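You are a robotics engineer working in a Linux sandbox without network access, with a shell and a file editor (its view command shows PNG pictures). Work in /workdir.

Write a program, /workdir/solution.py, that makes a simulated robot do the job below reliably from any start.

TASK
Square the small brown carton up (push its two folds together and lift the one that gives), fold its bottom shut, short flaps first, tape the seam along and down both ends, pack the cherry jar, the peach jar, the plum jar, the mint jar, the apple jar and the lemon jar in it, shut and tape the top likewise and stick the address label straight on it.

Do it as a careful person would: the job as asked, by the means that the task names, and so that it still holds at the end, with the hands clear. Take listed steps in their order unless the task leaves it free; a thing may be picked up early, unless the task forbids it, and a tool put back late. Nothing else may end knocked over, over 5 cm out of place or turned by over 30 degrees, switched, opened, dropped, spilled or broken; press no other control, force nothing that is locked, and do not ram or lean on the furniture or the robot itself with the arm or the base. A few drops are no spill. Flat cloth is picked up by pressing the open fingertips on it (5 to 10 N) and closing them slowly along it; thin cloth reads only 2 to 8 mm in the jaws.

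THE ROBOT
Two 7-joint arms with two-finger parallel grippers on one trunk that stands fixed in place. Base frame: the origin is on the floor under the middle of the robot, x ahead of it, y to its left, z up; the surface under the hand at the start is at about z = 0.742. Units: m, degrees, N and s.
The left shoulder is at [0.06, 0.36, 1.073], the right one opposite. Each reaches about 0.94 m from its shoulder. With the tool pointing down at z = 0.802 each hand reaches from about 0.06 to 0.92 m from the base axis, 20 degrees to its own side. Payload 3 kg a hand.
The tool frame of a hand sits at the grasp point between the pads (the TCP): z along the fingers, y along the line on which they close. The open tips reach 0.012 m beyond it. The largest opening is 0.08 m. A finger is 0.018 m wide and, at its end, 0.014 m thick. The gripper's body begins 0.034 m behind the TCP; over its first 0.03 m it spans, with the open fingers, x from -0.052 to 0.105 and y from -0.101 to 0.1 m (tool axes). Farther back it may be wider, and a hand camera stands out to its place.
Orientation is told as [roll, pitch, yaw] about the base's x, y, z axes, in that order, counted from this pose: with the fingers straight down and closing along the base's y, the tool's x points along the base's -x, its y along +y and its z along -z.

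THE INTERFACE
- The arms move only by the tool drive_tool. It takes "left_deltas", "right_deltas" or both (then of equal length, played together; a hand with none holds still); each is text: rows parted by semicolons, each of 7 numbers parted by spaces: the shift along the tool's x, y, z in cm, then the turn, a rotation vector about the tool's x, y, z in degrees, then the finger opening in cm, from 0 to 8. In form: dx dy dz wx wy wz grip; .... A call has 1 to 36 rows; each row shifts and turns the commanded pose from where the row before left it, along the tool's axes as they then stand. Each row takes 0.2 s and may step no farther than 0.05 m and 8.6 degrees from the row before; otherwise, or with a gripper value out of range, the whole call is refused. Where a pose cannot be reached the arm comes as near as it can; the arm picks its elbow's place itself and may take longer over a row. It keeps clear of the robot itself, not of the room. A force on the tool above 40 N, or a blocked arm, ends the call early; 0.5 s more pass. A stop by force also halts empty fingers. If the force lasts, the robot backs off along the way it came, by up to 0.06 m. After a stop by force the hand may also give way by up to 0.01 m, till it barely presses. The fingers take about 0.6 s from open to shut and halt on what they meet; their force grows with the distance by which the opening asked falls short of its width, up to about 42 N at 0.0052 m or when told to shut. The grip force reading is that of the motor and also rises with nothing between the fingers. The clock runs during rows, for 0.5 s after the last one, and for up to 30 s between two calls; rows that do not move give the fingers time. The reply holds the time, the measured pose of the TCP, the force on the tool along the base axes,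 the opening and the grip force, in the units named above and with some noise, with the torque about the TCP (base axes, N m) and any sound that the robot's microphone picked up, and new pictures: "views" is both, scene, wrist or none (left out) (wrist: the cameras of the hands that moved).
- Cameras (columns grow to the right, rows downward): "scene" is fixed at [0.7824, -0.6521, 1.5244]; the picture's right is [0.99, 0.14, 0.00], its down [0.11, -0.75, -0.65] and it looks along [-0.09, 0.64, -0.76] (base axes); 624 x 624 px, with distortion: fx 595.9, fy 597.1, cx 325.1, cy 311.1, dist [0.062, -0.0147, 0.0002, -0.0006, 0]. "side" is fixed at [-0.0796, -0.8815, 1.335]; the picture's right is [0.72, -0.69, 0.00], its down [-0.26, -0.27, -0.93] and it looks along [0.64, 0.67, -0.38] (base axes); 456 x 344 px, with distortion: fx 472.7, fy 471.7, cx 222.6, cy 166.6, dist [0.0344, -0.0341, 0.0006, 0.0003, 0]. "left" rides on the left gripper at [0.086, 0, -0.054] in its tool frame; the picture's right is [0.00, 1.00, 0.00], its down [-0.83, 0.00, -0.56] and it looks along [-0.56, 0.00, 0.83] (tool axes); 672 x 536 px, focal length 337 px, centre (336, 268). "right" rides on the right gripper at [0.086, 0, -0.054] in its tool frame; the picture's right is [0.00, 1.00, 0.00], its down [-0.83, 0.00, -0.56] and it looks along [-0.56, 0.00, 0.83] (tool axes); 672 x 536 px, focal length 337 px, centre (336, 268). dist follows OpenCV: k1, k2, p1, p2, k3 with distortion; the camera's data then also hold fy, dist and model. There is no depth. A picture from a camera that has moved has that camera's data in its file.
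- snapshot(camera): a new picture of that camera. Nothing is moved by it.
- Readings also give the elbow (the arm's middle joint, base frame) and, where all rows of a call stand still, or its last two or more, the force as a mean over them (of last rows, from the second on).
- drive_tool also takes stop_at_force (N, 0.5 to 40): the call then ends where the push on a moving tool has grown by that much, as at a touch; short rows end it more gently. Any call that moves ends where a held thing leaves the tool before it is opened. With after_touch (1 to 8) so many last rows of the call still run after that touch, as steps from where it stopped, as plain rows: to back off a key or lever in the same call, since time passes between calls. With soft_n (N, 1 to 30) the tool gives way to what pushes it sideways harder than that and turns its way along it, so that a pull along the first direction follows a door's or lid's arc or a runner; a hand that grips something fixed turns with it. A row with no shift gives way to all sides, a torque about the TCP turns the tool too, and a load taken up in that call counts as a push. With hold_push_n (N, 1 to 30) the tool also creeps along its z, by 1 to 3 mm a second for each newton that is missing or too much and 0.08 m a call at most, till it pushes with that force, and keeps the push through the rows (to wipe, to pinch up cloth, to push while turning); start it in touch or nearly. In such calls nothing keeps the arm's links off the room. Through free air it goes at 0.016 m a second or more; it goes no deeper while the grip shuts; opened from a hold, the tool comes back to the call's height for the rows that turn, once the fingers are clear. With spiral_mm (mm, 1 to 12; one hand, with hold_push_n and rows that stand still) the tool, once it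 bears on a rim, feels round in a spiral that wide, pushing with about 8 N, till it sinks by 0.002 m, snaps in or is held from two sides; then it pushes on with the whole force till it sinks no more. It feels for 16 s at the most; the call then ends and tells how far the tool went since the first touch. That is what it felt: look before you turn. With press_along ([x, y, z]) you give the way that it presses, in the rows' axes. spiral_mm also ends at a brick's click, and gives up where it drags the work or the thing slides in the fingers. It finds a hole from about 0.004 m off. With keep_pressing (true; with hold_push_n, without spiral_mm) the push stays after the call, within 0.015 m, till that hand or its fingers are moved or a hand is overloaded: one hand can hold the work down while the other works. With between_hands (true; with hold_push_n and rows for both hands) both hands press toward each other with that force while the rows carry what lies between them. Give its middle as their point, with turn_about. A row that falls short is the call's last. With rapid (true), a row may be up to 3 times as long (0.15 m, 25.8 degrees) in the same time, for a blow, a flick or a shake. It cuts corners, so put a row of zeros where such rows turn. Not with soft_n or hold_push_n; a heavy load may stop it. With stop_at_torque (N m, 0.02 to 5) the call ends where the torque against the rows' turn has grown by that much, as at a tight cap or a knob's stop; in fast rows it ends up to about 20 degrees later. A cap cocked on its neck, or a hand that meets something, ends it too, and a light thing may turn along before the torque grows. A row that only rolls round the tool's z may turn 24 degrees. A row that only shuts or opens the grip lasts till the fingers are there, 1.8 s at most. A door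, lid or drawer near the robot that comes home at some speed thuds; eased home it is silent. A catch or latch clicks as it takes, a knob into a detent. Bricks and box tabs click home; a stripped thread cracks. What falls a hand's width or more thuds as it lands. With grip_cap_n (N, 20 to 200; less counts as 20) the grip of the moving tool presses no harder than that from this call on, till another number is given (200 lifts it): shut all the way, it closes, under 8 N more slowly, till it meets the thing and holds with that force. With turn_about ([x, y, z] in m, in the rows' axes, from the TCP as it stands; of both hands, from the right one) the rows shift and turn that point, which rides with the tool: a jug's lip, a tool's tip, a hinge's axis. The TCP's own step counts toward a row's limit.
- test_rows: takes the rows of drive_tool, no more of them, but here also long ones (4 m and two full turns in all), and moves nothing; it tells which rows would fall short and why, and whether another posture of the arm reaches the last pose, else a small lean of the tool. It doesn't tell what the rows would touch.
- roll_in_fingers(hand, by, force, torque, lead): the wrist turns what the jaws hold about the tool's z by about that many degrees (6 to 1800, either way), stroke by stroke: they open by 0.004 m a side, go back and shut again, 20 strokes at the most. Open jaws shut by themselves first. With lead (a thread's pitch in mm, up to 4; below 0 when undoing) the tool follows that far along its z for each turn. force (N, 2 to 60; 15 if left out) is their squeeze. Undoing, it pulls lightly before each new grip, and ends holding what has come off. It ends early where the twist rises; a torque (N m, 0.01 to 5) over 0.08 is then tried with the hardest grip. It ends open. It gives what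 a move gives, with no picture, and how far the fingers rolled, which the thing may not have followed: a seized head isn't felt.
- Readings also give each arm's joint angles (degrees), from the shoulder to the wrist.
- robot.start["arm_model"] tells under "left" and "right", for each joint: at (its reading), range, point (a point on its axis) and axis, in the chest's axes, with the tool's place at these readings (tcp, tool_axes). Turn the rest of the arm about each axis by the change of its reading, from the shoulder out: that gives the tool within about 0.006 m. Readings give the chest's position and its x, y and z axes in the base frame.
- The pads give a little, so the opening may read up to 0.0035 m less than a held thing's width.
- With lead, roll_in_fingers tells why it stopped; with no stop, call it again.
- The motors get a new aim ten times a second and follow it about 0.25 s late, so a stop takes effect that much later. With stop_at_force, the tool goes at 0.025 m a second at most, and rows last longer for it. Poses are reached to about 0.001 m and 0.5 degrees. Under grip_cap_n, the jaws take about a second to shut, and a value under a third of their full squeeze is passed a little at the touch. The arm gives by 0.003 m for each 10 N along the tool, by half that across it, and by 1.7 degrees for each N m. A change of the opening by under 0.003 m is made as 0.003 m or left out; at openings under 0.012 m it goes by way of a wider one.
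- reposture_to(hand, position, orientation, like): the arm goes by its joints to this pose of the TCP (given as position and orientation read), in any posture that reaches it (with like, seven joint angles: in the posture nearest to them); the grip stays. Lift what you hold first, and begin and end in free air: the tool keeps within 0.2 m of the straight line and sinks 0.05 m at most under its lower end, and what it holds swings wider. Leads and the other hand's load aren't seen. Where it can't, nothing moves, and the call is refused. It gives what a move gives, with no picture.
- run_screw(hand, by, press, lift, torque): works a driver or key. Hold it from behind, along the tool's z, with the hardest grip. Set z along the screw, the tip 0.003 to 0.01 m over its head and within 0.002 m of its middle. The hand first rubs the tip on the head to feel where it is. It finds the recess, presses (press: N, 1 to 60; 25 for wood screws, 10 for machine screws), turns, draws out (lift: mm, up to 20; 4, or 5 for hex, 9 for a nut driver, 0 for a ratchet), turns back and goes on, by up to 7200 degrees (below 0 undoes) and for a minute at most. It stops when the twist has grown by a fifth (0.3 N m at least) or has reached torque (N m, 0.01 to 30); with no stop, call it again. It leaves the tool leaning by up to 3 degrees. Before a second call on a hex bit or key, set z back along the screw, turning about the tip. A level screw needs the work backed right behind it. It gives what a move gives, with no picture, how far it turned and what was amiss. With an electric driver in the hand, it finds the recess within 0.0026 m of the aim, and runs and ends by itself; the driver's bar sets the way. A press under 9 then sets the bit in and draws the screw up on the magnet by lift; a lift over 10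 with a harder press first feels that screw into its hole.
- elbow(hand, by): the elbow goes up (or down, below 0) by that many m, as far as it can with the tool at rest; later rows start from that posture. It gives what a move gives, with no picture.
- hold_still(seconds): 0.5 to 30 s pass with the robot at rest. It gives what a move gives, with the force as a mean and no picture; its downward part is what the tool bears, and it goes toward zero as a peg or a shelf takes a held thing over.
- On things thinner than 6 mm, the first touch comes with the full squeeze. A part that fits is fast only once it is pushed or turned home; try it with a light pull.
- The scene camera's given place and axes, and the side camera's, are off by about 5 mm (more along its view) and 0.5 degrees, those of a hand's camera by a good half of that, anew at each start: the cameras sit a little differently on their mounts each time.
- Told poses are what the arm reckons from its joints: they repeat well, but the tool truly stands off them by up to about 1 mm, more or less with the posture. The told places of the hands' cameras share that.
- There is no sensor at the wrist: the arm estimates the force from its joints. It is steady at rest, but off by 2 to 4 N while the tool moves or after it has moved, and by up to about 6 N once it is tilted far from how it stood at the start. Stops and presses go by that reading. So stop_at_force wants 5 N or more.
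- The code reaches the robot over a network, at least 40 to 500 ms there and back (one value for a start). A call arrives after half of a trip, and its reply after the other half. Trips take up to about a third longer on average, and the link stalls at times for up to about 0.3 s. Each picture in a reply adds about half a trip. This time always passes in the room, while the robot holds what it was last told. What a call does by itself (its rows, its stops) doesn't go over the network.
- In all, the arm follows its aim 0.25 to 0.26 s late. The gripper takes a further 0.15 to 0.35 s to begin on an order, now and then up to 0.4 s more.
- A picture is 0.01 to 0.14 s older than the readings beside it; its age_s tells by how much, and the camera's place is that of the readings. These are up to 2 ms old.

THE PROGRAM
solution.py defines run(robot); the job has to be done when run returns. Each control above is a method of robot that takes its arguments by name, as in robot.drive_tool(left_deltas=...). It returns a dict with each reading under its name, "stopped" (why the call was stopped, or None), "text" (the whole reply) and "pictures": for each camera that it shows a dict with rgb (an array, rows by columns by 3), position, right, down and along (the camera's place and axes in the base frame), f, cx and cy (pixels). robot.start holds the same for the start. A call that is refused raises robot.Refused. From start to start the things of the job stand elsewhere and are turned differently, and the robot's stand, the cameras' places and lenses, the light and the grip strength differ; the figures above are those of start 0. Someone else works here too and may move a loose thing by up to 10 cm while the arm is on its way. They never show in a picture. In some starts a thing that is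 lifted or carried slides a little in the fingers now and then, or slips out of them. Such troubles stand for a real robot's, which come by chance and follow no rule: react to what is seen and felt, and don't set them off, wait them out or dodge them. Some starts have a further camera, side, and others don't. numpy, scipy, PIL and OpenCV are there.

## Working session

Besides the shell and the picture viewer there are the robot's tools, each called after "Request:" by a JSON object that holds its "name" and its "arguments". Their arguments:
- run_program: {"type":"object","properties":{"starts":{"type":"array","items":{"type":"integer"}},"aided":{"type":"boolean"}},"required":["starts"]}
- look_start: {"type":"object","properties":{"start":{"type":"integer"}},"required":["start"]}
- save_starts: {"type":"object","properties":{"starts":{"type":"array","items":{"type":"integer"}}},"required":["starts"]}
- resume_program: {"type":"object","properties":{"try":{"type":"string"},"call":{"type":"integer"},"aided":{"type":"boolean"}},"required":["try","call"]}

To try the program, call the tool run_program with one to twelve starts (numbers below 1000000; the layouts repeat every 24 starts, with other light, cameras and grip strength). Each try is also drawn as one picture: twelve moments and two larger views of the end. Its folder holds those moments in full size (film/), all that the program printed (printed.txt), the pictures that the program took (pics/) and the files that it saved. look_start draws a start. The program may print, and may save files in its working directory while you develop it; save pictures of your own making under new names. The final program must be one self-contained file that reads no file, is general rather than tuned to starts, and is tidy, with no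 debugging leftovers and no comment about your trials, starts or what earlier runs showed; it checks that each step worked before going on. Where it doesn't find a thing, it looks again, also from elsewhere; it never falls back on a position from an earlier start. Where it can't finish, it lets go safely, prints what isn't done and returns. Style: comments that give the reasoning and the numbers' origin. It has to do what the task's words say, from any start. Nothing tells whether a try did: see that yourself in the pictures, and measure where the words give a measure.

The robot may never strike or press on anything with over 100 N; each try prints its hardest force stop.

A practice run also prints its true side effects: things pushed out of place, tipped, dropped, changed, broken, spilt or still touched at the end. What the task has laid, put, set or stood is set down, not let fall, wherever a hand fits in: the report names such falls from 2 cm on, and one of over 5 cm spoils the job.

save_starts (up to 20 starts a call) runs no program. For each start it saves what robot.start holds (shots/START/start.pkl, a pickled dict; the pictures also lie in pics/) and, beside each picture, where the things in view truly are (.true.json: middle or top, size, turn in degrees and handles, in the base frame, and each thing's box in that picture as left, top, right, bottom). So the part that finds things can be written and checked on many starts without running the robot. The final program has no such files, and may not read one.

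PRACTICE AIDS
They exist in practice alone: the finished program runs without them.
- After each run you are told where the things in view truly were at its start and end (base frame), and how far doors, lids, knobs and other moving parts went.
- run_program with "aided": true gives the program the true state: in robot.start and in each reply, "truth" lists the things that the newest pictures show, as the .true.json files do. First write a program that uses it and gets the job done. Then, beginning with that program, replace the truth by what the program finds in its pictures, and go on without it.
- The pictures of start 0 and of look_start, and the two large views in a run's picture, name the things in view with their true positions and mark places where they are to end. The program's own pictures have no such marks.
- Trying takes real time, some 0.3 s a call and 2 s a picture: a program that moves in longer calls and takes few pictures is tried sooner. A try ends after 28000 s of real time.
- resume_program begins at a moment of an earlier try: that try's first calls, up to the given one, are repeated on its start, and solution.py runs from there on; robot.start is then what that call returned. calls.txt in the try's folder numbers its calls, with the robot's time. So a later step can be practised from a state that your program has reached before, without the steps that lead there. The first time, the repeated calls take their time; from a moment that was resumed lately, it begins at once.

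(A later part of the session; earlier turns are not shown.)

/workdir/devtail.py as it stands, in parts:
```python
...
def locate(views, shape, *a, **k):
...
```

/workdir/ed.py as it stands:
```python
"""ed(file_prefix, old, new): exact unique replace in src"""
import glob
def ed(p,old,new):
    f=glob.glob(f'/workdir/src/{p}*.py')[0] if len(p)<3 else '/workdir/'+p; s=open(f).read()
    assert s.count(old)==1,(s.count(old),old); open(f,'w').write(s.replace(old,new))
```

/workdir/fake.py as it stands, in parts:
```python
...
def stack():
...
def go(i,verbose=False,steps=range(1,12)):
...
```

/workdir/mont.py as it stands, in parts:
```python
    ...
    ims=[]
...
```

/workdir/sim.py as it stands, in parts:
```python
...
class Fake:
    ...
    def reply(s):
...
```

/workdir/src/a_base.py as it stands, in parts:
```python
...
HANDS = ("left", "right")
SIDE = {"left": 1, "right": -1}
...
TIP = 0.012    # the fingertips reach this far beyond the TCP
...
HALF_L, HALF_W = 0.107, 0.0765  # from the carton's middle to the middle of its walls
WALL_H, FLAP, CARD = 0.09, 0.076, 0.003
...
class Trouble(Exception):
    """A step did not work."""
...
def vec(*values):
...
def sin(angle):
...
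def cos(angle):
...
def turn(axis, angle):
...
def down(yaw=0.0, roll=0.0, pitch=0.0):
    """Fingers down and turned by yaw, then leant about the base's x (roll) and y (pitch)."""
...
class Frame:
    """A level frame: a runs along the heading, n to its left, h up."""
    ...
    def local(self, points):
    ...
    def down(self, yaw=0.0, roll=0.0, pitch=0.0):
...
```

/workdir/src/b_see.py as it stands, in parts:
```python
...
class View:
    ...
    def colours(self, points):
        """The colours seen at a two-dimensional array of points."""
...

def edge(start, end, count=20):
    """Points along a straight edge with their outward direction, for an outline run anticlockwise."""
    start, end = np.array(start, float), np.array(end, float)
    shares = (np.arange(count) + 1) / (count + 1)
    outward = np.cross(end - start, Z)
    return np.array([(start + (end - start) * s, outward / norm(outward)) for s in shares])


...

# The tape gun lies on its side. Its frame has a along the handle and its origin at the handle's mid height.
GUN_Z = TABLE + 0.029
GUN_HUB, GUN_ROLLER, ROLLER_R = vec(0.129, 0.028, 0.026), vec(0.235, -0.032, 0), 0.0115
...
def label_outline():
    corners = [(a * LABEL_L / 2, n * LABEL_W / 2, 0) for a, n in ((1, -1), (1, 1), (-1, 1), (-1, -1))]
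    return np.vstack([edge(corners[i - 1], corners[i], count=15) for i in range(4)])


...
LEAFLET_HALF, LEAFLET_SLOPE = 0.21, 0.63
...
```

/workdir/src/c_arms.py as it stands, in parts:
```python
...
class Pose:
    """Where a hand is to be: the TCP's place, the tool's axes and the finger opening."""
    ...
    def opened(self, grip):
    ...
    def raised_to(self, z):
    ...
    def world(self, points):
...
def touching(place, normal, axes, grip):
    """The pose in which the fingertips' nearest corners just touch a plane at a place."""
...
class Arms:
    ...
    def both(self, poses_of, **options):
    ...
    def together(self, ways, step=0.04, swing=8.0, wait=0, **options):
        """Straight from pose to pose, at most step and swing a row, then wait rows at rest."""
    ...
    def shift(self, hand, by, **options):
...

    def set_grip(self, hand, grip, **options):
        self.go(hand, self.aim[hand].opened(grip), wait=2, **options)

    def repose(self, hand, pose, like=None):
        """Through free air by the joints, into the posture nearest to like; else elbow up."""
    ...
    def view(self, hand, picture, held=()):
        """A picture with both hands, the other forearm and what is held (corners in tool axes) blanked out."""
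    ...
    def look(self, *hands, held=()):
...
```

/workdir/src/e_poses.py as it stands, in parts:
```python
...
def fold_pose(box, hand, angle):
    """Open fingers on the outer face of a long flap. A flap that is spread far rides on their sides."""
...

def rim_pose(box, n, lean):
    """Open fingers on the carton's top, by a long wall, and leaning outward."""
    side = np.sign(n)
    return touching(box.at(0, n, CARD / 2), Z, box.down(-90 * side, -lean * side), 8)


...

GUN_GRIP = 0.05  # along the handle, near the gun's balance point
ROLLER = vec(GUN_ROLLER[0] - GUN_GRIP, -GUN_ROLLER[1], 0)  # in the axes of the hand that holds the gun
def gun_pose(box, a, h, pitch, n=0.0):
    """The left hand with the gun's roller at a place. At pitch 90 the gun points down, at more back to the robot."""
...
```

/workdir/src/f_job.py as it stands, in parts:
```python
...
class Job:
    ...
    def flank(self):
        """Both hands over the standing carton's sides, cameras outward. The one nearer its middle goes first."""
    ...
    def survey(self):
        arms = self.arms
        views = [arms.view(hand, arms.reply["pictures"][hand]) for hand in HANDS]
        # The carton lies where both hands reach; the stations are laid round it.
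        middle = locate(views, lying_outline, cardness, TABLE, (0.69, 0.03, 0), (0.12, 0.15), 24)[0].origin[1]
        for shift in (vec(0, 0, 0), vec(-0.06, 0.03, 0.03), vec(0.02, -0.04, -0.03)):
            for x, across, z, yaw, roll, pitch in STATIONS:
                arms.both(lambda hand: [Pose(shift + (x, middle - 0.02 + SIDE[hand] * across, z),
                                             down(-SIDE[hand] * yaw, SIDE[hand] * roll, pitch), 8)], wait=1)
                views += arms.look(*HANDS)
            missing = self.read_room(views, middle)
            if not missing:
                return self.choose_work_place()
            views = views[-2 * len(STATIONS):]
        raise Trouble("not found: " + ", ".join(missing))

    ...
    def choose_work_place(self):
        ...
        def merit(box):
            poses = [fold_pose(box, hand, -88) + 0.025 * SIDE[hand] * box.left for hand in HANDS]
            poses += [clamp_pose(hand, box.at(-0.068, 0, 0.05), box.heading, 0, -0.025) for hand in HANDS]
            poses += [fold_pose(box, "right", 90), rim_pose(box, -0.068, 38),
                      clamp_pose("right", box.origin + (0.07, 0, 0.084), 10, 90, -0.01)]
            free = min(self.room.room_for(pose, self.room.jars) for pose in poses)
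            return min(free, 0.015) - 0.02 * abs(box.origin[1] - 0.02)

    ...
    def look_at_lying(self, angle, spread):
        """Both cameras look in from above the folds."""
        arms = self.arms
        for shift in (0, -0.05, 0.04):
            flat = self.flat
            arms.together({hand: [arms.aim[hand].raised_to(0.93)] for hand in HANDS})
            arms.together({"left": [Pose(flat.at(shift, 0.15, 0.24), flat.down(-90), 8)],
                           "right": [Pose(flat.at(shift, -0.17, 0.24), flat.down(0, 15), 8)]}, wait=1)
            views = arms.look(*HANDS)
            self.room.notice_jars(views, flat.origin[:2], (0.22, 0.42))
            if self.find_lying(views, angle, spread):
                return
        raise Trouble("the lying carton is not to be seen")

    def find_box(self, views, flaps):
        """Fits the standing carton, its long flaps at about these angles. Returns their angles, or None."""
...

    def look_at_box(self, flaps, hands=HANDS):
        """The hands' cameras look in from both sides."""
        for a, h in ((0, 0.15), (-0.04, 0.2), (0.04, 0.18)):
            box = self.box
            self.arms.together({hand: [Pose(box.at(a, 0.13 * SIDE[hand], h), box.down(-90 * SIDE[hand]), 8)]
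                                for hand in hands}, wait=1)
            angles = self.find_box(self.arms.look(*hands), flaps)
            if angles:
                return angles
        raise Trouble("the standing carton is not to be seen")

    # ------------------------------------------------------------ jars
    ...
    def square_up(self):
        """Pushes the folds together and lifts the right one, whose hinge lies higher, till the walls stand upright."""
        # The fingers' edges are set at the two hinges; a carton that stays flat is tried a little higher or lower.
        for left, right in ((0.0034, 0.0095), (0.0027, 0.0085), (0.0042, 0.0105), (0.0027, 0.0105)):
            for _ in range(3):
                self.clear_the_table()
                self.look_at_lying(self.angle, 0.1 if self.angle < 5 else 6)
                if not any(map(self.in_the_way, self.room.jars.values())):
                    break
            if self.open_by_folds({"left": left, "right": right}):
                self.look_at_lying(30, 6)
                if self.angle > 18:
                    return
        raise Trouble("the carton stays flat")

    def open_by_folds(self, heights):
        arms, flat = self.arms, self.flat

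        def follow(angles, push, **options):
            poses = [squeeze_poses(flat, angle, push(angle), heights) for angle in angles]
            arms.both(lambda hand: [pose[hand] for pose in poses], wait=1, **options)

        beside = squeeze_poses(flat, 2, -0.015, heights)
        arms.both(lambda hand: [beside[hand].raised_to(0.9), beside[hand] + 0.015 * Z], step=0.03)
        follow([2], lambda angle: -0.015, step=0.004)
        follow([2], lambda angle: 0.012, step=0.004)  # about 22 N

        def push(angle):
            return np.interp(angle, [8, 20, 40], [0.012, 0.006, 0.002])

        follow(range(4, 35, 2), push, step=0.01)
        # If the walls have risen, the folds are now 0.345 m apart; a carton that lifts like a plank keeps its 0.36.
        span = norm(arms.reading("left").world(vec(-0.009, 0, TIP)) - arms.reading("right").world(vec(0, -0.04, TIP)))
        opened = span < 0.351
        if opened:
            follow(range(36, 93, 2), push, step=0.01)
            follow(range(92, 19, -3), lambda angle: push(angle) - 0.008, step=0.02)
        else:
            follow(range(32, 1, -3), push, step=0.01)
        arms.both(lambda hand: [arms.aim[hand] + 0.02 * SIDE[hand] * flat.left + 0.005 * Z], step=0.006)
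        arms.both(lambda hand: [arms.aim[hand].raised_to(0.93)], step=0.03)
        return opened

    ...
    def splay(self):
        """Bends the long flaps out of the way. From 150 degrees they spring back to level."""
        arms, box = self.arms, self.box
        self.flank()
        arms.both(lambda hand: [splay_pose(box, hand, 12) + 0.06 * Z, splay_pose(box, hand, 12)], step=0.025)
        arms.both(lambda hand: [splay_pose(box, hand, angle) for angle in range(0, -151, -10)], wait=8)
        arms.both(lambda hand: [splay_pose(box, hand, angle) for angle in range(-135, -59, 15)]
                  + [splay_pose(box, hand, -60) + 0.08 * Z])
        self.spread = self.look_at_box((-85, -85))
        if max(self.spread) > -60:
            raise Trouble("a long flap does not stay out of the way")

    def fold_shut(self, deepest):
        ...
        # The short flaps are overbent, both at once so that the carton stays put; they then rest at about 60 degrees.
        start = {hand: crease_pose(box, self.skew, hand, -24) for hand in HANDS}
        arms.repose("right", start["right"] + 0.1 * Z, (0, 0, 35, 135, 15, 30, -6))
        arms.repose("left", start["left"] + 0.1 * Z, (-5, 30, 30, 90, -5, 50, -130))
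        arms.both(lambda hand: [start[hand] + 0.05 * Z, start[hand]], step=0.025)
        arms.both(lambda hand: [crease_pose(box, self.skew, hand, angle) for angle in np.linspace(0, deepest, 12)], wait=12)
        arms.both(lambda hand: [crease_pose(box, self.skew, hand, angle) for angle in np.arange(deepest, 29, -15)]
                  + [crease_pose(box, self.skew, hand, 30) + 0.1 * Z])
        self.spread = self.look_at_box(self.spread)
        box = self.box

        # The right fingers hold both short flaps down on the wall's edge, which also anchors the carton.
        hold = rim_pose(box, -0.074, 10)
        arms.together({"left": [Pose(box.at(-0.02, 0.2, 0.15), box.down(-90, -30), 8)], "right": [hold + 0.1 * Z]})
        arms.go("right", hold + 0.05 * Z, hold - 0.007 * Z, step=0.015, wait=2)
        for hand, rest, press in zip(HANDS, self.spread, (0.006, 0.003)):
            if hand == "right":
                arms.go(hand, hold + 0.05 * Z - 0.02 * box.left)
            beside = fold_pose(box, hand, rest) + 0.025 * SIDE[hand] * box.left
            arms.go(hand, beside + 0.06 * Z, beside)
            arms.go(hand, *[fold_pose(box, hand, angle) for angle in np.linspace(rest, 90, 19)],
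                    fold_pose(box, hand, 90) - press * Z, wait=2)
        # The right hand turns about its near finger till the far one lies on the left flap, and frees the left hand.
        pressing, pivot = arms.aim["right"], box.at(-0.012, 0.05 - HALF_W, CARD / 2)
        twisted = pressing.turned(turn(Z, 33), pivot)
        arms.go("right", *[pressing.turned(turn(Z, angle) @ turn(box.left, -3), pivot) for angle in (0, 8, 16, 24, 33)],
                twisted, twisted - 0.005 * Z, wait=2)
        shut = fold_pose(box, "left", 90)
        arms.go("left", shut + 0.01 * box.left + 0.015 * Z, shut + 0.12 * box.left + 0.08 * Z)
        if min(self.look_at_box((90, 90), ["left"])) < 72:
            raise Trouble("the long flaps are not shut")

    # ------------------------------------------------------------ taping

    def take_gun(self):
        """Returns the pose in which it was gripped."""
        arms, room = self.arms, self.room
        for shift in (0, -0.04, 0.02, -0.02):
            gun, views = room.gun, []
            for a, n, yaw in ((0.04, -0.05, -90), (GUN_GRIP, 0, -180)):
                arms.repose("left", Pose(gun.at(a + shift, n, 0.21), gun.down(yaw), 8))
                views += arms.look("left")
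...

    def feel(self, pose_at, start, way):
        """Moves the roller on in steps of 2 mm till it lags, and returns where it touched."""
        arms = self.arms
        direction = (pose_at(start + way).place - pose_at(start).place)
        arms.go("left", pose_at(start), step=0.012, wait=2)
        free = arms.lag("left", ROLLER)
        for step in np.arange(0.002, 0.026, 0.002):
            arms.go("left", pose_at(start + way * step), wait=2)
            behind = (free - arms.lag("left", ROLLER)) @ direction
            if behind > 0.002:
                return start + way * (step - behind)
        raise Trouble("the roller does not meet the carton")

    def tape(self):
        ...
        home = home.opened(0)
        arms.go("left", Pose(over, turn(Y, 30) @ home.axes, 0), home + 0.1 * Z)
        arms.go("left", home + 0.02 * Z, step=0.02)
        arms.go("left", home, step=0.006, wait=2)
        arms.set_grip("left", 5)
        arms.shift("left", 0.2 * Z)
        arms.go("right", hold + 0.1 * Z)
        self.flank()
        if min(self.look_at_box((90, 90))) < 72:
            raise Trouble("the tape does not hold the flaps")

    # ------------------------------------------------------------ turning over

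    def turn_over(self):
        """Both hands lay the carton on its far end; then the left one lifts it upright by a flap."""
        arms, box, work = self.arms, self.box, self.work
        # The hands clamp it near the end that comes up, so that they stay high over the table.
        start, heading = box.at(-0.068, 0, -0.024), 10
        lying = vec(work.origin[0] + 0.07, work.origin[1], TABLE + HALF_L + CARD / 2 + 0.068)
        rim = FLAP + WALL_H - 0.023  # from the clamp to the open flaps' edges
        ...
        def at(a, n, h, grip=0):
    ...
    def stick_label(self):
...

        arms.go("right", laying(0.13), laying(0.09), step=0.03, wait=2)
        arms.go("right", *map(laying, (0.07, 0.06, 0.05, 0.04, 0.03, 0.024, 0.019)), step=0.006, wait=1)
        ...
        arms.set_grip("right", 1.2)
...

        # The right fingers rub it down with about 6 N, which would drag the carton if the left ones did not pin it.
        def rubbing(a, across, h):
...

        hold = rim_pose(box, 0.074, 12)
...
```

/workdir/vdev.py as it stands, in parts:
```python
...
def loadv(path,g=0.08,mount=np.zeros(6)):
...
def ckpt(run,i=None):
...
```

View /workdir/v/m.png

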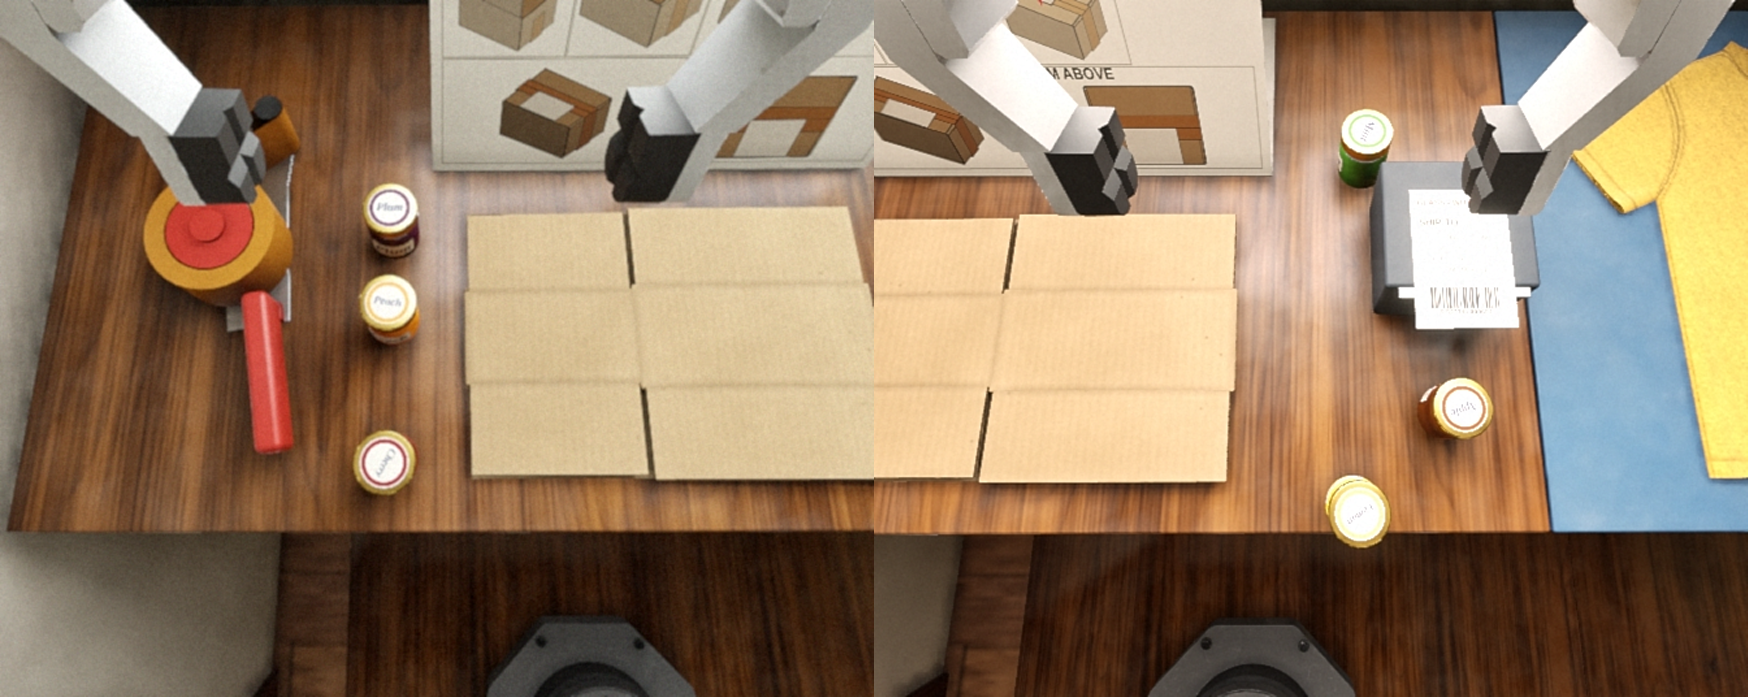

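```bash
cd /workdir && python3 - <<'E'
import cv2,numpy as np,pickle,glob
from vdev import *
ck=ckpt('058_start18',1); F=ck['room']['leaflet']
u=np.arange(0.215,-0.215,-0.0004); s=np.arange(0.32,-0.005,-0.0004); k=np.hypot(1,LEAFLET_SLOPE)
P=F.world(np.stack(np.broadcast_arrays(s[:,None]*LEAFLET_SLOPE/k,u[None,:],s[:,None]/k),-1))
vs=[loadv(f[:-4]) for f in sorted(glob.glob('runs/058_start18/pics/*t.png'))[:4]]
ims=np.array([v.colours(P) for v in vs])
im=np.full(ims[0].shape,np.nan)
for i in (0,1,3,2): im=np.where(np.isfinite(ims[i]),ims[i],im)
cv2.imwrite('v/m.png',np.nan_to_num(im)[...,::-1].astype(np.uint8))
E
```

```text
(no output)
```

View /workdir/v/m.png

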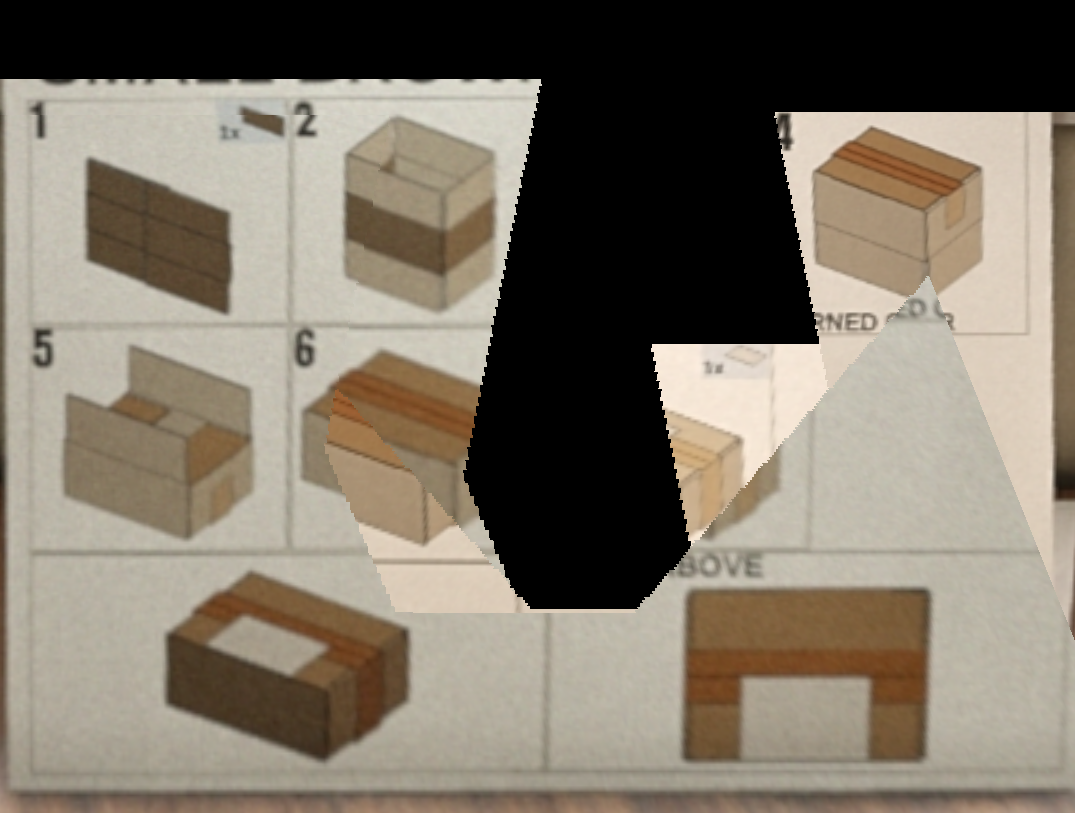

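```bash
cd /workdir
python3 - <<'E'
from ed import ed
ed('c','''    def set_grip(self''','''    def press(self, hand, direction, lag, point=np.zeros(3)):
        """Moves on from free air till a point of the tool lags by that much. Returns how far the aim went."""
        free, gone, behind, pushes = self.lag(hand, point), 0, 0, 0
        while behind < lag - 0.0004 and pushes < 3:  # what still gives way after three pushes would slide off
            if gone > 0.03:
                raise Trouble("nothing is felt where the carton should be")
            gone += lag - behind
            self.shift(hand, direction * (lag - behind), step=0.002, wait=2)
            behind = (free - self.lag(hand, point)) @ direction
            pushes += behind > lag / 2
        return gone

    def set_grip(self''')
ed('e','''def rim_pose(box, n, lean):
    """Open fingers on the carton's top, by a long wall, and leaning outward."""
    side = np.sign(n)
    return touching(box.at(0, n, CARD / 2), Z, box.down(-90 * side, -lean * side), 8)''','''def rim_pose(box, a, n, lean):
    """Open fingers on the carton's top, leaning outward. Their pads grip only up to a lean of 12 degrees."""
    side = np.sign(n)
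    return touching(box.at(a, n, CARD / 2), Z, box.down(-90 * side, -lean * side), 8)''')
ed('b','''# The tape gun lies on its side.''','''def rim_outline(skew=0.0):
    """The edges of the four upright flaps."""
    corners = [vec(a * HALF_L + n * HALF_W * sin(skew), n * HALF_W * cos(skew), FLAP) for a, n in CORNERS]
    return np.vstack([edge(corners[i - 1], corners[i]) for i in range(4)])


# The tape gun lies on its side.''')
ed('b','''for a, n in ((1, -1), (1, 1), (-1, 1), (-1, -1))]''','''for a, n in CORNERS]''')
ed('b','''def edge(start''','''CORNERS = ((1, -1), (1, 1), (-1, 1), (-1, -1))  # of a rectangle, anticlockwise


def edge(start''')
ed('f','''        arms = self.arms
        views = [arms.view(hand, arms.reply["pictures"][hand]) for hand in HANDS]
''','''        arms = self.arms
        views = [arms.view(hand, arms.reply["pictures"][hand]) for hand in HANDS]
        for hand in HANDS:  # the readings are rounded; from here on the aims are known exactly
            arms.repose(hand, arms.aim[hand], arms.reply[hand + "_joint angles"])
''')
ed('f','rim_pose(box, -0.068, 38),\n','rim_pose(box, 0, -0.068, 38),\n')
ed('f','''            arms.together({"left": [Pose(flat.at(shift, 0.15, 0.24), flat.down(-90), 8)],
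                           "right": [Pose(flat.at(shift, -0.17, 0.24), flat.down(0, 15), 8)]}, wait=1)
''','''            poses = {"left": Pose(flat.at(shift, 0.15, 0.24), flat.down(-90), 8),
                     "right": Pose(flat.at(shift, -0.17, 0.24), flat.down(0, 15), 8)}
            for hand in sorted(HANDS, key=lambda hand: abs(flat.local(arms.aim[hand].place)[1])):
                arms.repose(hand, poses[hand])
            arms.together({hand: [pose] for hand, pose in poses.items()})
''')
ed('f','''            if self.open_by_folds({"left": left, "right": right}):
                self.look_at_lying(30, 6)
                if self.angle > 18:
                    return
''','''            risen = True
            with suppress(Trouble):  # after a stop by force the cameras tell how far it got
                risen = self.open_by_folds({"left": left, "right": right})
            self.arms.both(lambda hand: [self.arms.aim[hand] + 0.02 * SIDE[hand] * self.flat.left + 0.005 * Z], step=0.006)
            if risen:
                self.look_at_lying(28, 8)
                if self.angle > 18:
                    return
''')
ed('f','''            follow(range(92, 19, -3), lambda angle: push(angle) - 0.008, step=0.02)
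        else:
            follow(range(32, 1, -3), push, step=0.01)
        arms.both(lambda hand: [arms.aim[hand] + 0.02 * SIDE[hand] * flat.left + 0.005 * Z], step=0.006)
        arms.both(lambda hand: [arms.aim[hand].raised_to(0.93)], step=0.03)
''','''            follow([92], lambda angle: -0.012, step=0.003)  # the hook gets off the wall's top before it sinks
            follow(range(89, 19, -3), lambda angle: -0.012, step=0.02)
        else:
            follow(range(32, 1, -3), push, step=0.01)
''')
ed('f','''    def look_at_box(self, flaps, hands=HANDS):
        """The hands' cameras look in from both sides."""
        for a, h in ((0, 0.15), (-0.04, 0.2), (0.04, 0.18)):
            box = self.box
            self.arms.together({hand: [Pose(box.at(a, 0.13 * SIDE[hand], h), box.down(-90 * SIDE[hand]), 8)]
                                for hand in hands}, wait=1)
            angles = self.find_box(self.arms.look(*hands), flaps)
            if angles:
                return angles
        raise Trouble("the standing carton is not to be seen")
''','''    def side_views(self, hands=HANDS, lift=0.0):
        """The hands' cameras look in from the sides, from another place each time that they are asked."""
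        for a, h in ((0, 0.15), (-0.04, 0.2), (0.04, 0.18)):
            box = self.box
            self.arms.together({hand: [Pose(box.at(a, 0.13 * SIDE[hand], h + lift), box.down(-90 * SIDE[hand]), 8)]
                                for hand in hands}, wait=1)
            yield self.arms.look(*hands)
        raise Trouble("the standing carton is not to be seen")

    def look_at_box(self, flaps, hands=HANDS):
        return next(filter(None, (self.find_box(views, flaps) for views in self.side_views(hands))))

    def look_at_open_box(self):
        """Makes sure that the carton stands square, with its flaps up."""
        self.flank()
        for views in self.side_views(lift=0.03):
            box, (skew,), share = locate(views, rim_outline, cardness, self.box.origin[2], self.box.pose, 0.12, 21, [0], [5])
            if share > 0.4 and abs(skew) < 8:
                self.box = box
                return
''')
ed('f','''        arms, box = self.arms, self.box
        self.flank()
        arms.both(lambda hand: [splay_pose''','''        self.look_at_open_box()
        arms, box = self.arms, self.box
        arms.both(lambda hand: [splay_pose''')
s=open('src/f_job.py').read()
i=s.index('        self.spread = self.look_at_box(self.spread)\n        box = self.box\n'); j=s.index('        # The right hand turns about its near finger')
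s=s[:i]+'''        self.spread = self.look_at_box(self.spread)

        # The right fingers hold both short flaps down on the wall's edge, which also anchors the carton.
        box = self.box
        hold = rim_pose(box, 0, -0.079, 10)
        arms.together({"left": [Pose(box.at(-0.02, 0.2, 0.15), box.down(-90, -30), 8)], "right": [hold + 0.1 * Z]})
        arms.go("right", hold + 0.05 * Z, hold + 0.004 * Z, step=0.015, wait=2)
        arms.press("right", -Z, 0.006)
        self.fold_long_flap("left", self.spread[0], 0.006)
        arms.go("right", hold + 0.05 * Z - 0.02 * box.left)
        _, rest = self.look_at_box((90, self.spread[1]), ["right"])

        # Now the left hand is the anchor. It stands up on its pads meanwhile, or the carton would tip.
        box = self.box
        anchor = [rim_pose(box, -0.025, 0.04, lean) - 0.006 * Z for lean in (40, 30, 20, 10)]
        arms.go("left", *anchor, swing=5)
        self.fold_long_flap("right", rest, 0.003)
        arms.go("left", *anchor[::-1], swing=5)
'''+s[j:]
open('src/f_job.py','w').write(s)
ed('f','''    # ------------------------------------------------------------ taping
''','''    def fold_long_flap(self, hand, rest, press):
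        box = self.box
        beside = fold_pose(box, hand, rest) + 0.025 * SIDE[hand] * box.left
        self.arms.go(hand, beside + 0.06 * Z, beside)
        self.arms.go(hand, *[fold_pose(box, hand, angle) for angle in np.linspace(rest, 90, 19)],
                     fold_pose(box, hand, 90) - press * Z, wait=2)

    # ------------------------------------------------------------ taping
''')
s=open('src/f_job.py').read()
i=s.index('    def feel(self'); j=s.index('    # ------------------------------------------------------------ turning over')
s=s[:i]+'''    def put_gun_back(self, home):
        arms = self.arms
        arms.go("left", arms.aim["left"].raised_to(1.08))
        arms.go("left", Pose((0.62, self.box.origin[1] + 0.25, 1.1), turn(Y, 30) @ home.axes, 0), home + 0.1 * Z)
        arms.go("left", home + 0.02 * Z, step=0.02)
        arms.go("left", home, step=0.006, wait=2)
        arms.set_grip("left", 5)
        arms.shift("left", 0.2 * Z)

    def roll(self, *path, **options):
        """Leads the gun's roller through points (a, h, pitch) and returns what was heard."""
        self.arms.sounds = ""
        self.arms.go("left", *[gun_pose(self.box, *point) for point in path], **options)
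        return self.arms.sounds

    def lay_strip(self, home):
        """Up the near wall, along the seam and down the far wall, where the blade cuts the tape."""
        arms, box, roll = self.arms, self.box, self.roll
        touch = HALF_L + CARD / 2 + ROLLER_R
        arms.go("left", Pose((0.62, box.origin[1] + 0.25, 1.1), turn(Y, 35) @ home.axes, 0),
                gun_pose(box, -0.128, 0.06, 90, 0.08))
        # The tape takes from about 4 N on, a lag of 5 mm; from 7 mm on the gun pries the fingers open.
        for lag in (0.0058, 0.0064, 0.007):
            roll((-touch - 0.02, 0.03, 90), (-touch - 0.02, -TAIL, 90))
            roll((-touch - 0.012, -TAIL, 90), step=0.004, wait=2)
            aim = arms.press("left", box.along, lag, ROLLER) - touch - 0.012
            heard = roll((aim, -0.011, 90), step=0.006, wait=1)
            # Under load the roller locks on the edge, so it is eased round it.
            near = aim - lag - 0.0015
            heard += roll((near + 0.003, 0.001, 92), (near + 0.005, 0.009, 94), (near + 0.011, 0.015, 96),
                          (near + 0.021, 0.018, 100), step=0.008, wait=2)
            if "rip" in heard:
                break
        else:
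            raise Trouble("the tape does not take")
        top = 0.018 - arms.press("left", -Z, 0.003, ROLLER)
        roll((near + 0.044, top, 100), step=0.008, wait=1)
        # The tape now holds the flaps. The right hand moves off the seam and pins the carton by its wall.
        hold = rim_pose(box, 0, -0.068, 38)
        arms.go("right", arms.aim["right"] + 0.02 * Z, hold + 0.025 * Z, hold - 0.005 * Z, step=0.02, wait=2)
        # The gun tips back on the way: below 135 degrees its blade would meet the far wall first.
        far = near + 2 * touch
        if "rip" not in roll((0, top, 104), (0.046, top, 115), (far - 0.029, top, 138), step=0.012, swing=5):
            raise Trouble("the tape does not run")
        roll((far - 0.016, top - 0.001, 138), (far - 0.004, top, 138), (far + 0.005, 0.004, 138), (far + 0.007, -0.014, 138),
             step=0.005, wait=2)
        far += 0.007 - arms.press("left", -box.along, 0.0042, ROLLER)
        roll((far, -TAIL, 138), step=0.006, wait=2)
        for pitch, back in ((134, 0), (130, 0.001), (126, 0.003), (122, 0.005), (118, 0.006), (114, 0.007)):
            if "snap" in roll((far + back, -TAIL, pitch), swing=2, wait=2):
                break
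        else:
            raise Trouble("the tape is not cut")
        roll((far + 0.014, -TAIL, pitch), (far + 0.016, 0.04, 115), step=0.02)
        roll((0.05, 0.08, 90, 0.1))

    def tape(self):
        arms = self.arms
        home = self.take_gun().opened(0)
        self.lay_strip(home)
        self.put_gun_back(home)
        arms.shift("right", 0.1 * Z)
        box = self.box
        arms.repose("right", Pose(box.at(-0.14, -0.01, 0.11), box.down(0, 10), 8), (0, 0, 35, 135, 15, 30, -6))
        arms.repose("left", Pose(box.at(0.14, 0.01, 0.11), box.down(-180, -10), 8), (-5, 30, 30, 90, -5, 50, -130))
        arms.both(lambda hand: [arms.aim[hand].opened(8)], wait=1)
        self.find_box(arms.look(*HANDS), (90, 90))
        self.flank()
        if min(self.look_at_box((90, 90))) < 72:
            raise Trouble("the tape does not hold the flaps")

'''+s[j:]
i=s.index('        # The right fingers rub it down'); j=s.index('        self.look_at_box((90, 90))\n        label, _')
s=s[:i]+'''        # It is dabbed down from the middle outward with about 10 N. Rubbing would drag the carton along.
        def dabbing(a, h, grip):
            return Pose(box.at(a, n, CARD / 2 + TIP + h), box.down(), grip)

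        arms.repose("right", dabbing(0, 0.15, 0))
        for grip in (0, 4):
            arms.go("right", dabbing(0, 0.02, grip), wait=2)
            arms.go("right", *[dabbing(0.016 * place, h, grip) for place in (0, 1, 2, 3, -1, -2, -3)
                               for h in (0.012, 0.004, -0.003, -0.003, -0.003, 0.012, 0.012)], step=0.02)
        arms.shift("right", 0.1 * Z)
        self.flank()
'''+s[j:]
open('src/f_job.py','w').write(s)
ed('e','''GUN_GRIP = 0.05 ''','''TAIL = 0.053     # the tape runs a little over half way down each end, as the leaflet shows
GUN_GRIP = 0.05 ''')
E
cat fake.py | head -120
```

```text
"""offline kinematic run of the whole job on a surveyed layout. fake.py [-v] layouts..."""
import sys,os,glob,pickle,numpy as np
import sim
G={'__name__':'sol'}
exec(compile(''.join(open(f).read() for f in sorted(glob.glob('/workdir/src/*.py'))),'sol','exec'),G)
globals().update({k:v for k,v in G.items() if k[0]!='_'})
def unpack(o):
    if isinstance(o,tuple) and o and isinstance(o[0],str): return {"F":Frame,"P":Pose}[o[0]](*o[1:])
    if isinstance(o,dict): return {k:unpack(v) for k,v in o.items()}
    return o
def stack():
    f=sys._getframe(); out=[]
    while f:
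        if isinstance(f.f_locals.get('self'),Job) and f.f_code.co_name[0]!='<': out.append(f)
        f=f.f_back
    return out
class F2(sim.Fake):
    Refused=KeyError
    def measure(s,m):
        st=stack(); names=[f.f_code.co_name for f in st]; s.extra=sim.GUN if any('home' in f.f_locals for f in st) and s.g['left']<0.01 else None
        super().measure(m); room=s.job.room
        but=[f.f_locals['name'] for f in st if 'name' in f.f_locals]
        for h in s.A:
            L,p,R,_=sim.links(s.A[h],s.q[h]); H=np.vstack(hand_parts(s.g[h]*100)[2 if 'take_gun' in names or 'tape' in names or 'take_label' in names else 0:])@R.T+p
            low=L[L[:,2]-L[:,3]<1.0]
            e=min([room.clearance(H,but)]+[room.clearance(l[None,:3],but)-l[3] for l in low])
            m[h[0]+'env']=min(m.get(h[0]+'env',9),e)
    def say(s,m,tag):
        f=stack()[0]; lim=dict(arms=.008,wall=.01,lim=.005,q4=.035,q6=.002,z=.008,env=.003)
        bad=['%s %d'%(k,v*1000) for k,v in m.items() if (k in lim and v<lim[k]) or (k not in lim and k[0] in tag[:2] and v<lim[k[1:]])]
        if bad or 'FAIL' in tag or s.verbose:
            print('  %s:%d'%(f.f_code.co_name,f.f_lineno),tag,*(bad if not s.verbose else ['%s %d'%(k,v*1000) for k,v in m.items() if k in('arms','wall','lenv','renv')]+['!']*bool(bad)+bad),*[h[0]+str(np.round(s.q[h]).astype(int).tolist()).replace(' ','') for h in s.A if h[0] in tag[:2]])
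def go(i,verbose=False,steps=range(1,12)):
    ck=unpack(pickle.load(open(f'/workdir/v/lay{i}.pkl','rb')))
    r=F2(wall=ck['room']['wall'],q={'left':[5,8,0,112,0,50,-85],'right':[15,8,0,112,0,50,-75]}); r.verbose=verbose
    job=r.job=Job(r); job.__dict__.update(ck['job']); job.room.__dict__.update(ck['room']); job.choose_work_place()
    A=job.arms
    A.look=lambda *h,**k:[]; job.holds_jar=lambda h:True
    job.room.notice_jars=lambda *a,**k:list(job.room.jars)
    def fl(views,angle,spread): job.angle=angle; return True
    job.find_lying=fl; job.find_box=lambda v,f,*a,**k:list(f)
    G['locate']=lambda views,shape,feat,z,near,*a,**k:(Frame(*near,z),[],1.0)
    def opening(h):
        n=stack()[0].f_code.co_name if stack() else ''
        return {'pinch_flap':0.0034,'take_gun':0.022}.get(n,r.g[h])
    A.opening=opening
    note=A.note
    def note2(*a,**k): note(*a,**k); A.sounds='rip snap'
    A.note=note2
    def feel(pose_at,start,way):
        c=-0.12 if start<-0.1 else 0.12 if start>0.1 else 0.013
        A.go('left',pose_at(start),pose_at(c)); return c
    job.feel=feel
    pass
    print('LAYOUT',i,'work',job.work.pose.round(3),'flat',job.flat.pose.round(3),'wall %.3f'%job.room.wall,'gun',job.room.gun.pose.round(3),'label',job.room.label.pose.round(3))
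    tj=job.take_jar
    def tj2(h,n,*a):
        o=tj(h,n,*a)
        if abs(o[0])>5: print('   grip',n,o,'yaw %.0f'%yaw_of(h,A.aim[h]),'free %.4f'%job.room.room_for((A.aim[h]-0.02*Z).opened(6.4),[n]))
        return o
    job.take_jar=tj2
    j0=dict(job.room.jars)
    for k,(name,step) in enumerate(job.steps()):
        if k==0 or k>max(steps): continue
        r.verbose=verbose and k in steps
        try: step()
        except Trouble as e: print('  TROUBLE',name,e); break
        if k==1: print('   parked',*['%s %.2f,%.2f>%.2f,%.2f'%(n[:2],*j0[n][:2],*p[:2]) for n,p in job.room.jars.items() if norm(p-j0[n])>0.001])
    return job
if __name__=='__main__':
    a=sys.argv[1:]; v='-v' in a; st=range(1,12)
    for x in a:
        if x.startswith('s'): st=eval('['+x[1:]+']')
    for i in a:
        if i.isdigit(): go(int(i),v,st)
```

```bash
cd /workdir && python3 - <<'E'
from ed import ed
ed('c','''        """Moves on from free air till a point of the tool lags by that much. Returns how far the aim went."""
        free, gone, behind, pushes = self.lag(hand, point), 0, 0, 0
        while behind < lag - 0.0004 and pushes < 3:  # what still gives way after three pushes would slide off
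''','''        """Moves on till a point of the tool lags by that much. Returns the way to the touch and the aim's whole way."""
        free, gone, behind, touches = self.lag(hand, point), 0, 0, []
        while behind < lag - 0.0004 and len(touches) < 4:  # what gives way to four pushes would only slide off
''')
ed('c','''            pushes += behind > lag / 2
        return gone
''','''            touches += [gone - behind] * int(behind > 0.0018)  # less may be the joints' friction
        return touches[0], gone
''')
ed('f','''            aim = arms.press("left", box.along, lag, ROLLER) - touch - 0.012
''','''            near, aim = np.subtract(arms.press("left", box.along, lag, ROLLER), touch + 0.012)
''')
ed('f','''            near = aim - lag - 0.0015
''','')
ed('f','''arms.press("left", -Z, 0.003, ROLLER)
''','''arms.press("left", -Z, 0.003, ROLLER)[1]
''')
ed('f','''arms.press("left", -box.along, 0.0042, ROLLER)
''','''arms.press("left", -box.along, 0.0042, ROLLER)[1]
''')
ed('fake.py','''    def feel(pose_at,start,way):
        c=-0.12 if start<-0.1 else 0.12 if start>0.1 else 0.013
        A.go('left',pose_at(start),pose_at(c)); return c
    job.feel=feel
''','''    def press(hand,d,lag,point=None):
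        t=0.012 if lag>0.005 and hand=='left' else 0.005
        A.shift(hand,d*(t+lag)); return t,t+lag
    A.press=press
''')
ed('fake.py',"(Frame(*near,z),[],1.0)","(Frame(*near,z),[0],1.0)")
E
python3 fake.py 12 14 19 2>&1 | cut -c1-170 | head -70
```

```text
LAYOUT 12 work [ 0.614  0.07  20.   ] flat [  0.693   0.082 -17.754] wall 0.690 gun [ 0.709  0.486 16.007] label [ 0.74  -0.209 -3.136]
   grip apple (-32, 0.004) yaw 209 free 0.0086
  open_by_folds:1093 lr arms 6 l[6,53,-2,86,2,41,-104] r[32,46,2,77,11,46,45]
   parked pe 0.71,0.37>0.59,0.28 pl 0.81,0.38>0.59,0.43 mi 0.61,-0.12>0.80,-0.10 ap 0.91,-0.15>0.59,-0.22
  stand_bottom_up:1144 lr arms 6 l[33,-1,-8,139,39,44,13] r[22,44,4,69,20,81,-3]
LAYOUT 14 work [ 0.612  0.06  20.   ] flat [ 0.648  0.123 10.023] wall 0.686 gun [ 0.699  0.489 -4.017] label [ 0.744 -0.229 -4.787]
   grip lemon (28, 0.004) yaw -10 free 0.0053
   parked ch 0.61,0.36>0.59,0.50 pe 0.70,0.36>0.59,0.57 mi 0.68,-0.12>0.59,-0.27 le 0.89,-0.17>0.76,-0.10
  stand_bottom_up:1144 lr arms 6 l[32,-1,-6,139,39,43,14] r[22,43,4,71,20,81,-4]
LAYOUT 19 work [ 0.612  0.02  20.   ] flat [ 0.654  0.005 -3.163] wall 0.589 gun [ 0.702  0.419 -6.857] label [ 0.891 -0.333 25.715]
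   grip plum (24, -0.008) yaw -30 free 0.0131
   parked ch 0.65,0.25>0.59,0.31 pe 0.75,0.27>0.59,0.38 pl 0.89,0.25>0.59,0.45 mi 0.59,-0.20>0.59,-0.31 ap 0.69,-0.20>0.59,-0.38
  stand_bottom_up:1141 r arms 7 r[24,20,3,107,15,68,-3]
  pinch_flap:1158 r arms 7 r[24,20,3,107,15,68,-3]
  stand_bottom_up:1144 lr arms 6 l[42,2,-11,136,41,42,17] r[19,39,3,77,20,80,-8]
  take_label:1418 r REPOST rq6 -20 r[-37,52,36,77,-150,-21,16]
  take_label:1419 r rq6 -23 r[-24,74,28,50,-150,-23,15]
  take_label:1420 r rq6 -23 r[-24,74,28,50,-150,-23,15]
  take_label:1421 r rq6 -23 r[-24,74,28,50,-150,-23,15]
  take_label:1422 r rq6 -23 r[-24,71,27,51,-150,-24,17]
  take_label:1423 r rlim 3 rq6 -29 r[-19,69,21,45,-149,-29,23]
  take_label:1424 r FAIL RIGHT ROW 0 rlim 3 rq6 -30 r[-19,63,26,46,-161,-30,36]
  stick_label:1441 r rlim 3 rq6 -27 r[5,22,26,118,-134,18,43]
```

```bash
cd /workdir && (python3 fake.py 0 1 2 3 4 5 6 7 8 9 10 11 > v/fa.txt 2>&1 & python3 fake.py 12 13 14 15 16 17 18 19 20 21 22 23 > v/fb.txt 2>&1; wait); cat v/fa.txt v/fb.txt | grep -vE "parked|grip |lr arms [5-7] |r arms [5-7] " | sed -E 's/work.*label/label/' | cut -c1-130 | head -90
```

```text
LAYOUT 0 label [ 0.759 -0.396 -0.129]
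LAYOUT 1 label [ 0.76  -0.247 -0.168]
LAYOUT 2 label [ 0.77  -0.335 -8.377]
LAYOUT 3 label [ 0.729 -0.343 -5.28 ]
LAYOUT 4 label [ 0.871 -0.242 -1.831]
LAYOUT 5 label [ 0.782 -0.393 -1.461]
LAYOUT 6 label [ 0.736 -0.233  6.584]
LAYOUT 7 label [ 0.766 -0.25   2.627]
LAYOUT 8 label [ 0.759 -0.347  0.101]
LAYOUT 9 label [ 0.752 -0.347  1.087]
LAYOUT 10 label [ 0.871 -0.215 26.718]
LAYOUT 11 label [ 0.76  -0.246  0.263]
LAYOUT 12 label [ 0.74  -0.209 -3.136]
LAYOUT 13 label [  0.846  -0.38  -12.237]
LAYOUT 14 label [ 0.744 -0.229 -4.787]
LAYOUT 15 label [ 0.76  -0.343 -0.172]
LAYOUT 16 label [ 0.759 -0.226  1.754]
LAYOUT 17 label [ 0.838 -0.333 -1.038]
LAYOUT 18 label [ 0.761 -0.247 -0.168]
LAYOUT 19 label [ 0.891 -0.333 25.715]
  take_label:1418 r REPOST rq6 -20 r[-37,52,36,77,-150,-21,16]
  take_label:1419 r rq6 -23 r[-24,74,28,50,-150,-23,15]
  take_label:1420 r rq6 -23 r[-24,74,28,50,-150,-23,15]
  take_label:1421 r rq6 -23 r[-24,74,28,50,-150,-23,15]
  take_label:1422 r rq6 -23 r[-24,71,27,51,-150,-24,17]
  take_label:1423 r rlim 3 rq6 -29 r[-19,69,21,45,-149,-29,23]
  take_label:1424 r FAIL RIGHT ROW 0 rlim 3 rq6 -30 r[-19,63,26,46,-161,-30,36]
  stick_label:1441 r rlim 3 rq6 -27 r[5,22,26,118,-134,18,43]
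LAYOUT 20 label [ 0.758 -0.336  0.417]
LAYOUT 21 label [ 0.759 -0.245  0.053]
LAYOUT 22 label [ 0.842 -0.287 -6.245]
LAYOUT 23 label [ 0.76  -0.346 -0.187]
```

```bash
cd /workdir && sed -n 1,200p sim.py | grep -nE "def |FAIL|REPOST" | head -30; grep -nE "^def " kin.py; python3 fake.py -v 19 s11 2>&1 | tail -22 | cut -c1-150;  python3 fake.py -v 4 s11 2>&1 | tail -22 | head -14 | cut -c1-150
```

```text
6:def boxpts(x,y,z,d=0.008):
12:def _body():
17:def fingers(g):
20:def links(A,q):
30:    def __init__(s,start=kin.S,wall=0.53,q=None):
33:    def reply(s):
39:    def measure(s,m):
50:    def say(s,m,tag):
53:    def drive_tool(s,left_deltas=None,right_deltas=None,**k):
62:                if not ok and h not in bad: bad+=' FAIL %s ROW %d'%(h,i)
65:    def elbow(s,hand,by):
73:    def reposture_to(s,hand,position,orientation,like):
76:        s.cmd[hand]=c; s.say(m,hand[0]+' REPOST'+('' if ok else ' FAIL')); return s.reply()
77:    def hold_still(s,seconds): return s.reply()
78:    def snapshot(s,camera): return {'pictures':{camera:None}}
81:def clear(ql,qr,extra=None,g=(0.022,0.08)):
83:def why(ql,qr,g=(0.08,0.08),extra=None):
5:def rpy(r,p,y): return Rot.from_euler('xyz',[r,p,y],degrees=True).as_matrix()@R0
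6:def rot(ax,deg):
50:def frame(z,x):
52:def follow(A,q,poses,n=20,pr=True):
  take_label:1423 r arms 585 wall 118 lenv 118 renv 51 ! rlim 3 rq6 -29 r[-19,69,21,45,-149,-29,23]
  take_label:1424 r FAIL RIGHT ROW 0 arms 573 wall 118 lenv 118 renv 71 ! rlim 3 rq6 -30 r[-19,63,26,46,-161,-30,36]
  stick_label:1441 r arms 265 wall 118 lenv 118 renv 107 ! rlim 3 rq6 -27 r[5,22,26,118,-134,18,43]
  stick_label:1442 r arms 279 wall 118 lenv 118 renv 291 r[4,28,28,122,-145,27,53]
  stick_label:1444 r arms 302 wall 118 lenv 118 renv 290 r[4,28,28,122,-145,27,53]
  stick_label:1445 r arms 303 wall 118 lenv 118 renv 293 r[3,24,30,129,-147,29,57]
  stick_label:1446 r arms 295 wall 118 lenv 118 renv 330 r[1,0,31,137,-136,13,53]
  stick_label:1452 r REPOST arms 192 wall 118 lenv 118 renv 307 r[32,24,0,97,0,59,12]
  stick_label:1454 r arms 197 wall 118 lenv 118 renv 240 r[32,34,0,101,0,45,12]
  stick_label:1455 r arms 193 wall 118 lenv 118 renv 190 r[32,34,0,105,0,41,12]
  stick_label:1455 r arms 217 wall 118 lenv 118 renv 248 r[32,28,0,113,0,39,13]
  stick_label:1454 r arms 210 wall 118 lenv 118 renv 240 r[32,34,0,101,0,45,12]
  stick_label:1455 r arms 193 wall 118 lenv 118 renv 190 r[32,34,0,105,0,41,12]
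  stick_label:1455 r arms 217 wall 118 lenv 118 renv 248 r[32,28,0,113,0,39,13]
  stick_label:1457 r arms 204 wall 118 lenv 118 renv 282 r[32,18,0,111,0,51,13]
  flank:832 r REPOST arms 204 wall 118 lenv 118 renv 237 r[22,21,0,101,0,58,-88]
  flank:832 l REPOST arms 106 wall 118 lenv 118 renv 237 l[22,5,0,125,0,51,-48]
  side_views:925 lr arms 89 wall 169 lenv 292 renv 235 l[23,7,0,124,0,50,-47] r[23,22,0,101,0,57,-87]
  withdraw:824 l arms 89 wall 169 lenv 292 renv 235 l[23,7,0,124,0,50,-47]
  withdraw:826 l REPOST arms 89 wall 118 lenv 118 renv 235 l[-1,-15,0,135,0,60,-1]
  withdraw:824 r arms 277 wall 118 lenv 118 renv 235 r[23,22,0,101,0,57,-87]
  withdraw:826 r REPOST arms 277 wall 118 lenv 118 renv 235 r[0,-15,0,135,0,60,0]
  take_label:1423 r arms 500 wall 133 lenv 132 renv 51 r[-44,75,69,94,-134,43,-8]
  take_label:1424 r arms 498 wall 133 lenv 132 renv 71 r[-45,71,73,94,-125,44,-14]
  stick_label:1441 r arms 294 wall 133 lenv 132 renv 117 r[-42,64,78,126,-135,51,3]
  stick_label:1442 r arms 309 wall 133 lenv 132 renv 247 r[-40,68,72,129,-146,53,10]
  stick_label:1444 r arms 331 wall 133 lenv 132 renv 247 r[-40,68,72,129,-146,53,10]
  stick_label:1445 r arms 332 wall 133 lenv 132 renv 250 r[-44,66,73,136,-147,56,12]
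  stick_label:1446 r arms 326 wall 133 lenv 132 renv 297 r[-59,58,94,146,-129,55,6]
  stick_label:1452 r REPOST arms 218 wall 133 lenv 132 renv 176 r[32,24,0,97,0,59,12]
  stick_label:1454 r arms 226 wall 133 lenv 132 renv 179 r[32,34,0,101,0,45,12]
  stick_label:1455 r arms 224 wall 133 lenv 132 renv 146 r[32,34,0,105,0,41,12]
  stick_label:1455 r arms 248 wall 133 lenv 132 renv 185 r[32,28,0,113,0,39,13]
  stick_label:1454 r arms 241 wall 133 lenv 132 renv 179 r[32,34,0,101,0,45,12]
  stick_label:1455 r arms 224 wall 133 lenv 132 renv 146 r[32,34,0,105,0,41,12]
  stick_label:1455 r arms 248 wall 133 lenv 132 renv 185 r[32,28,0,113,0,39,13]
```

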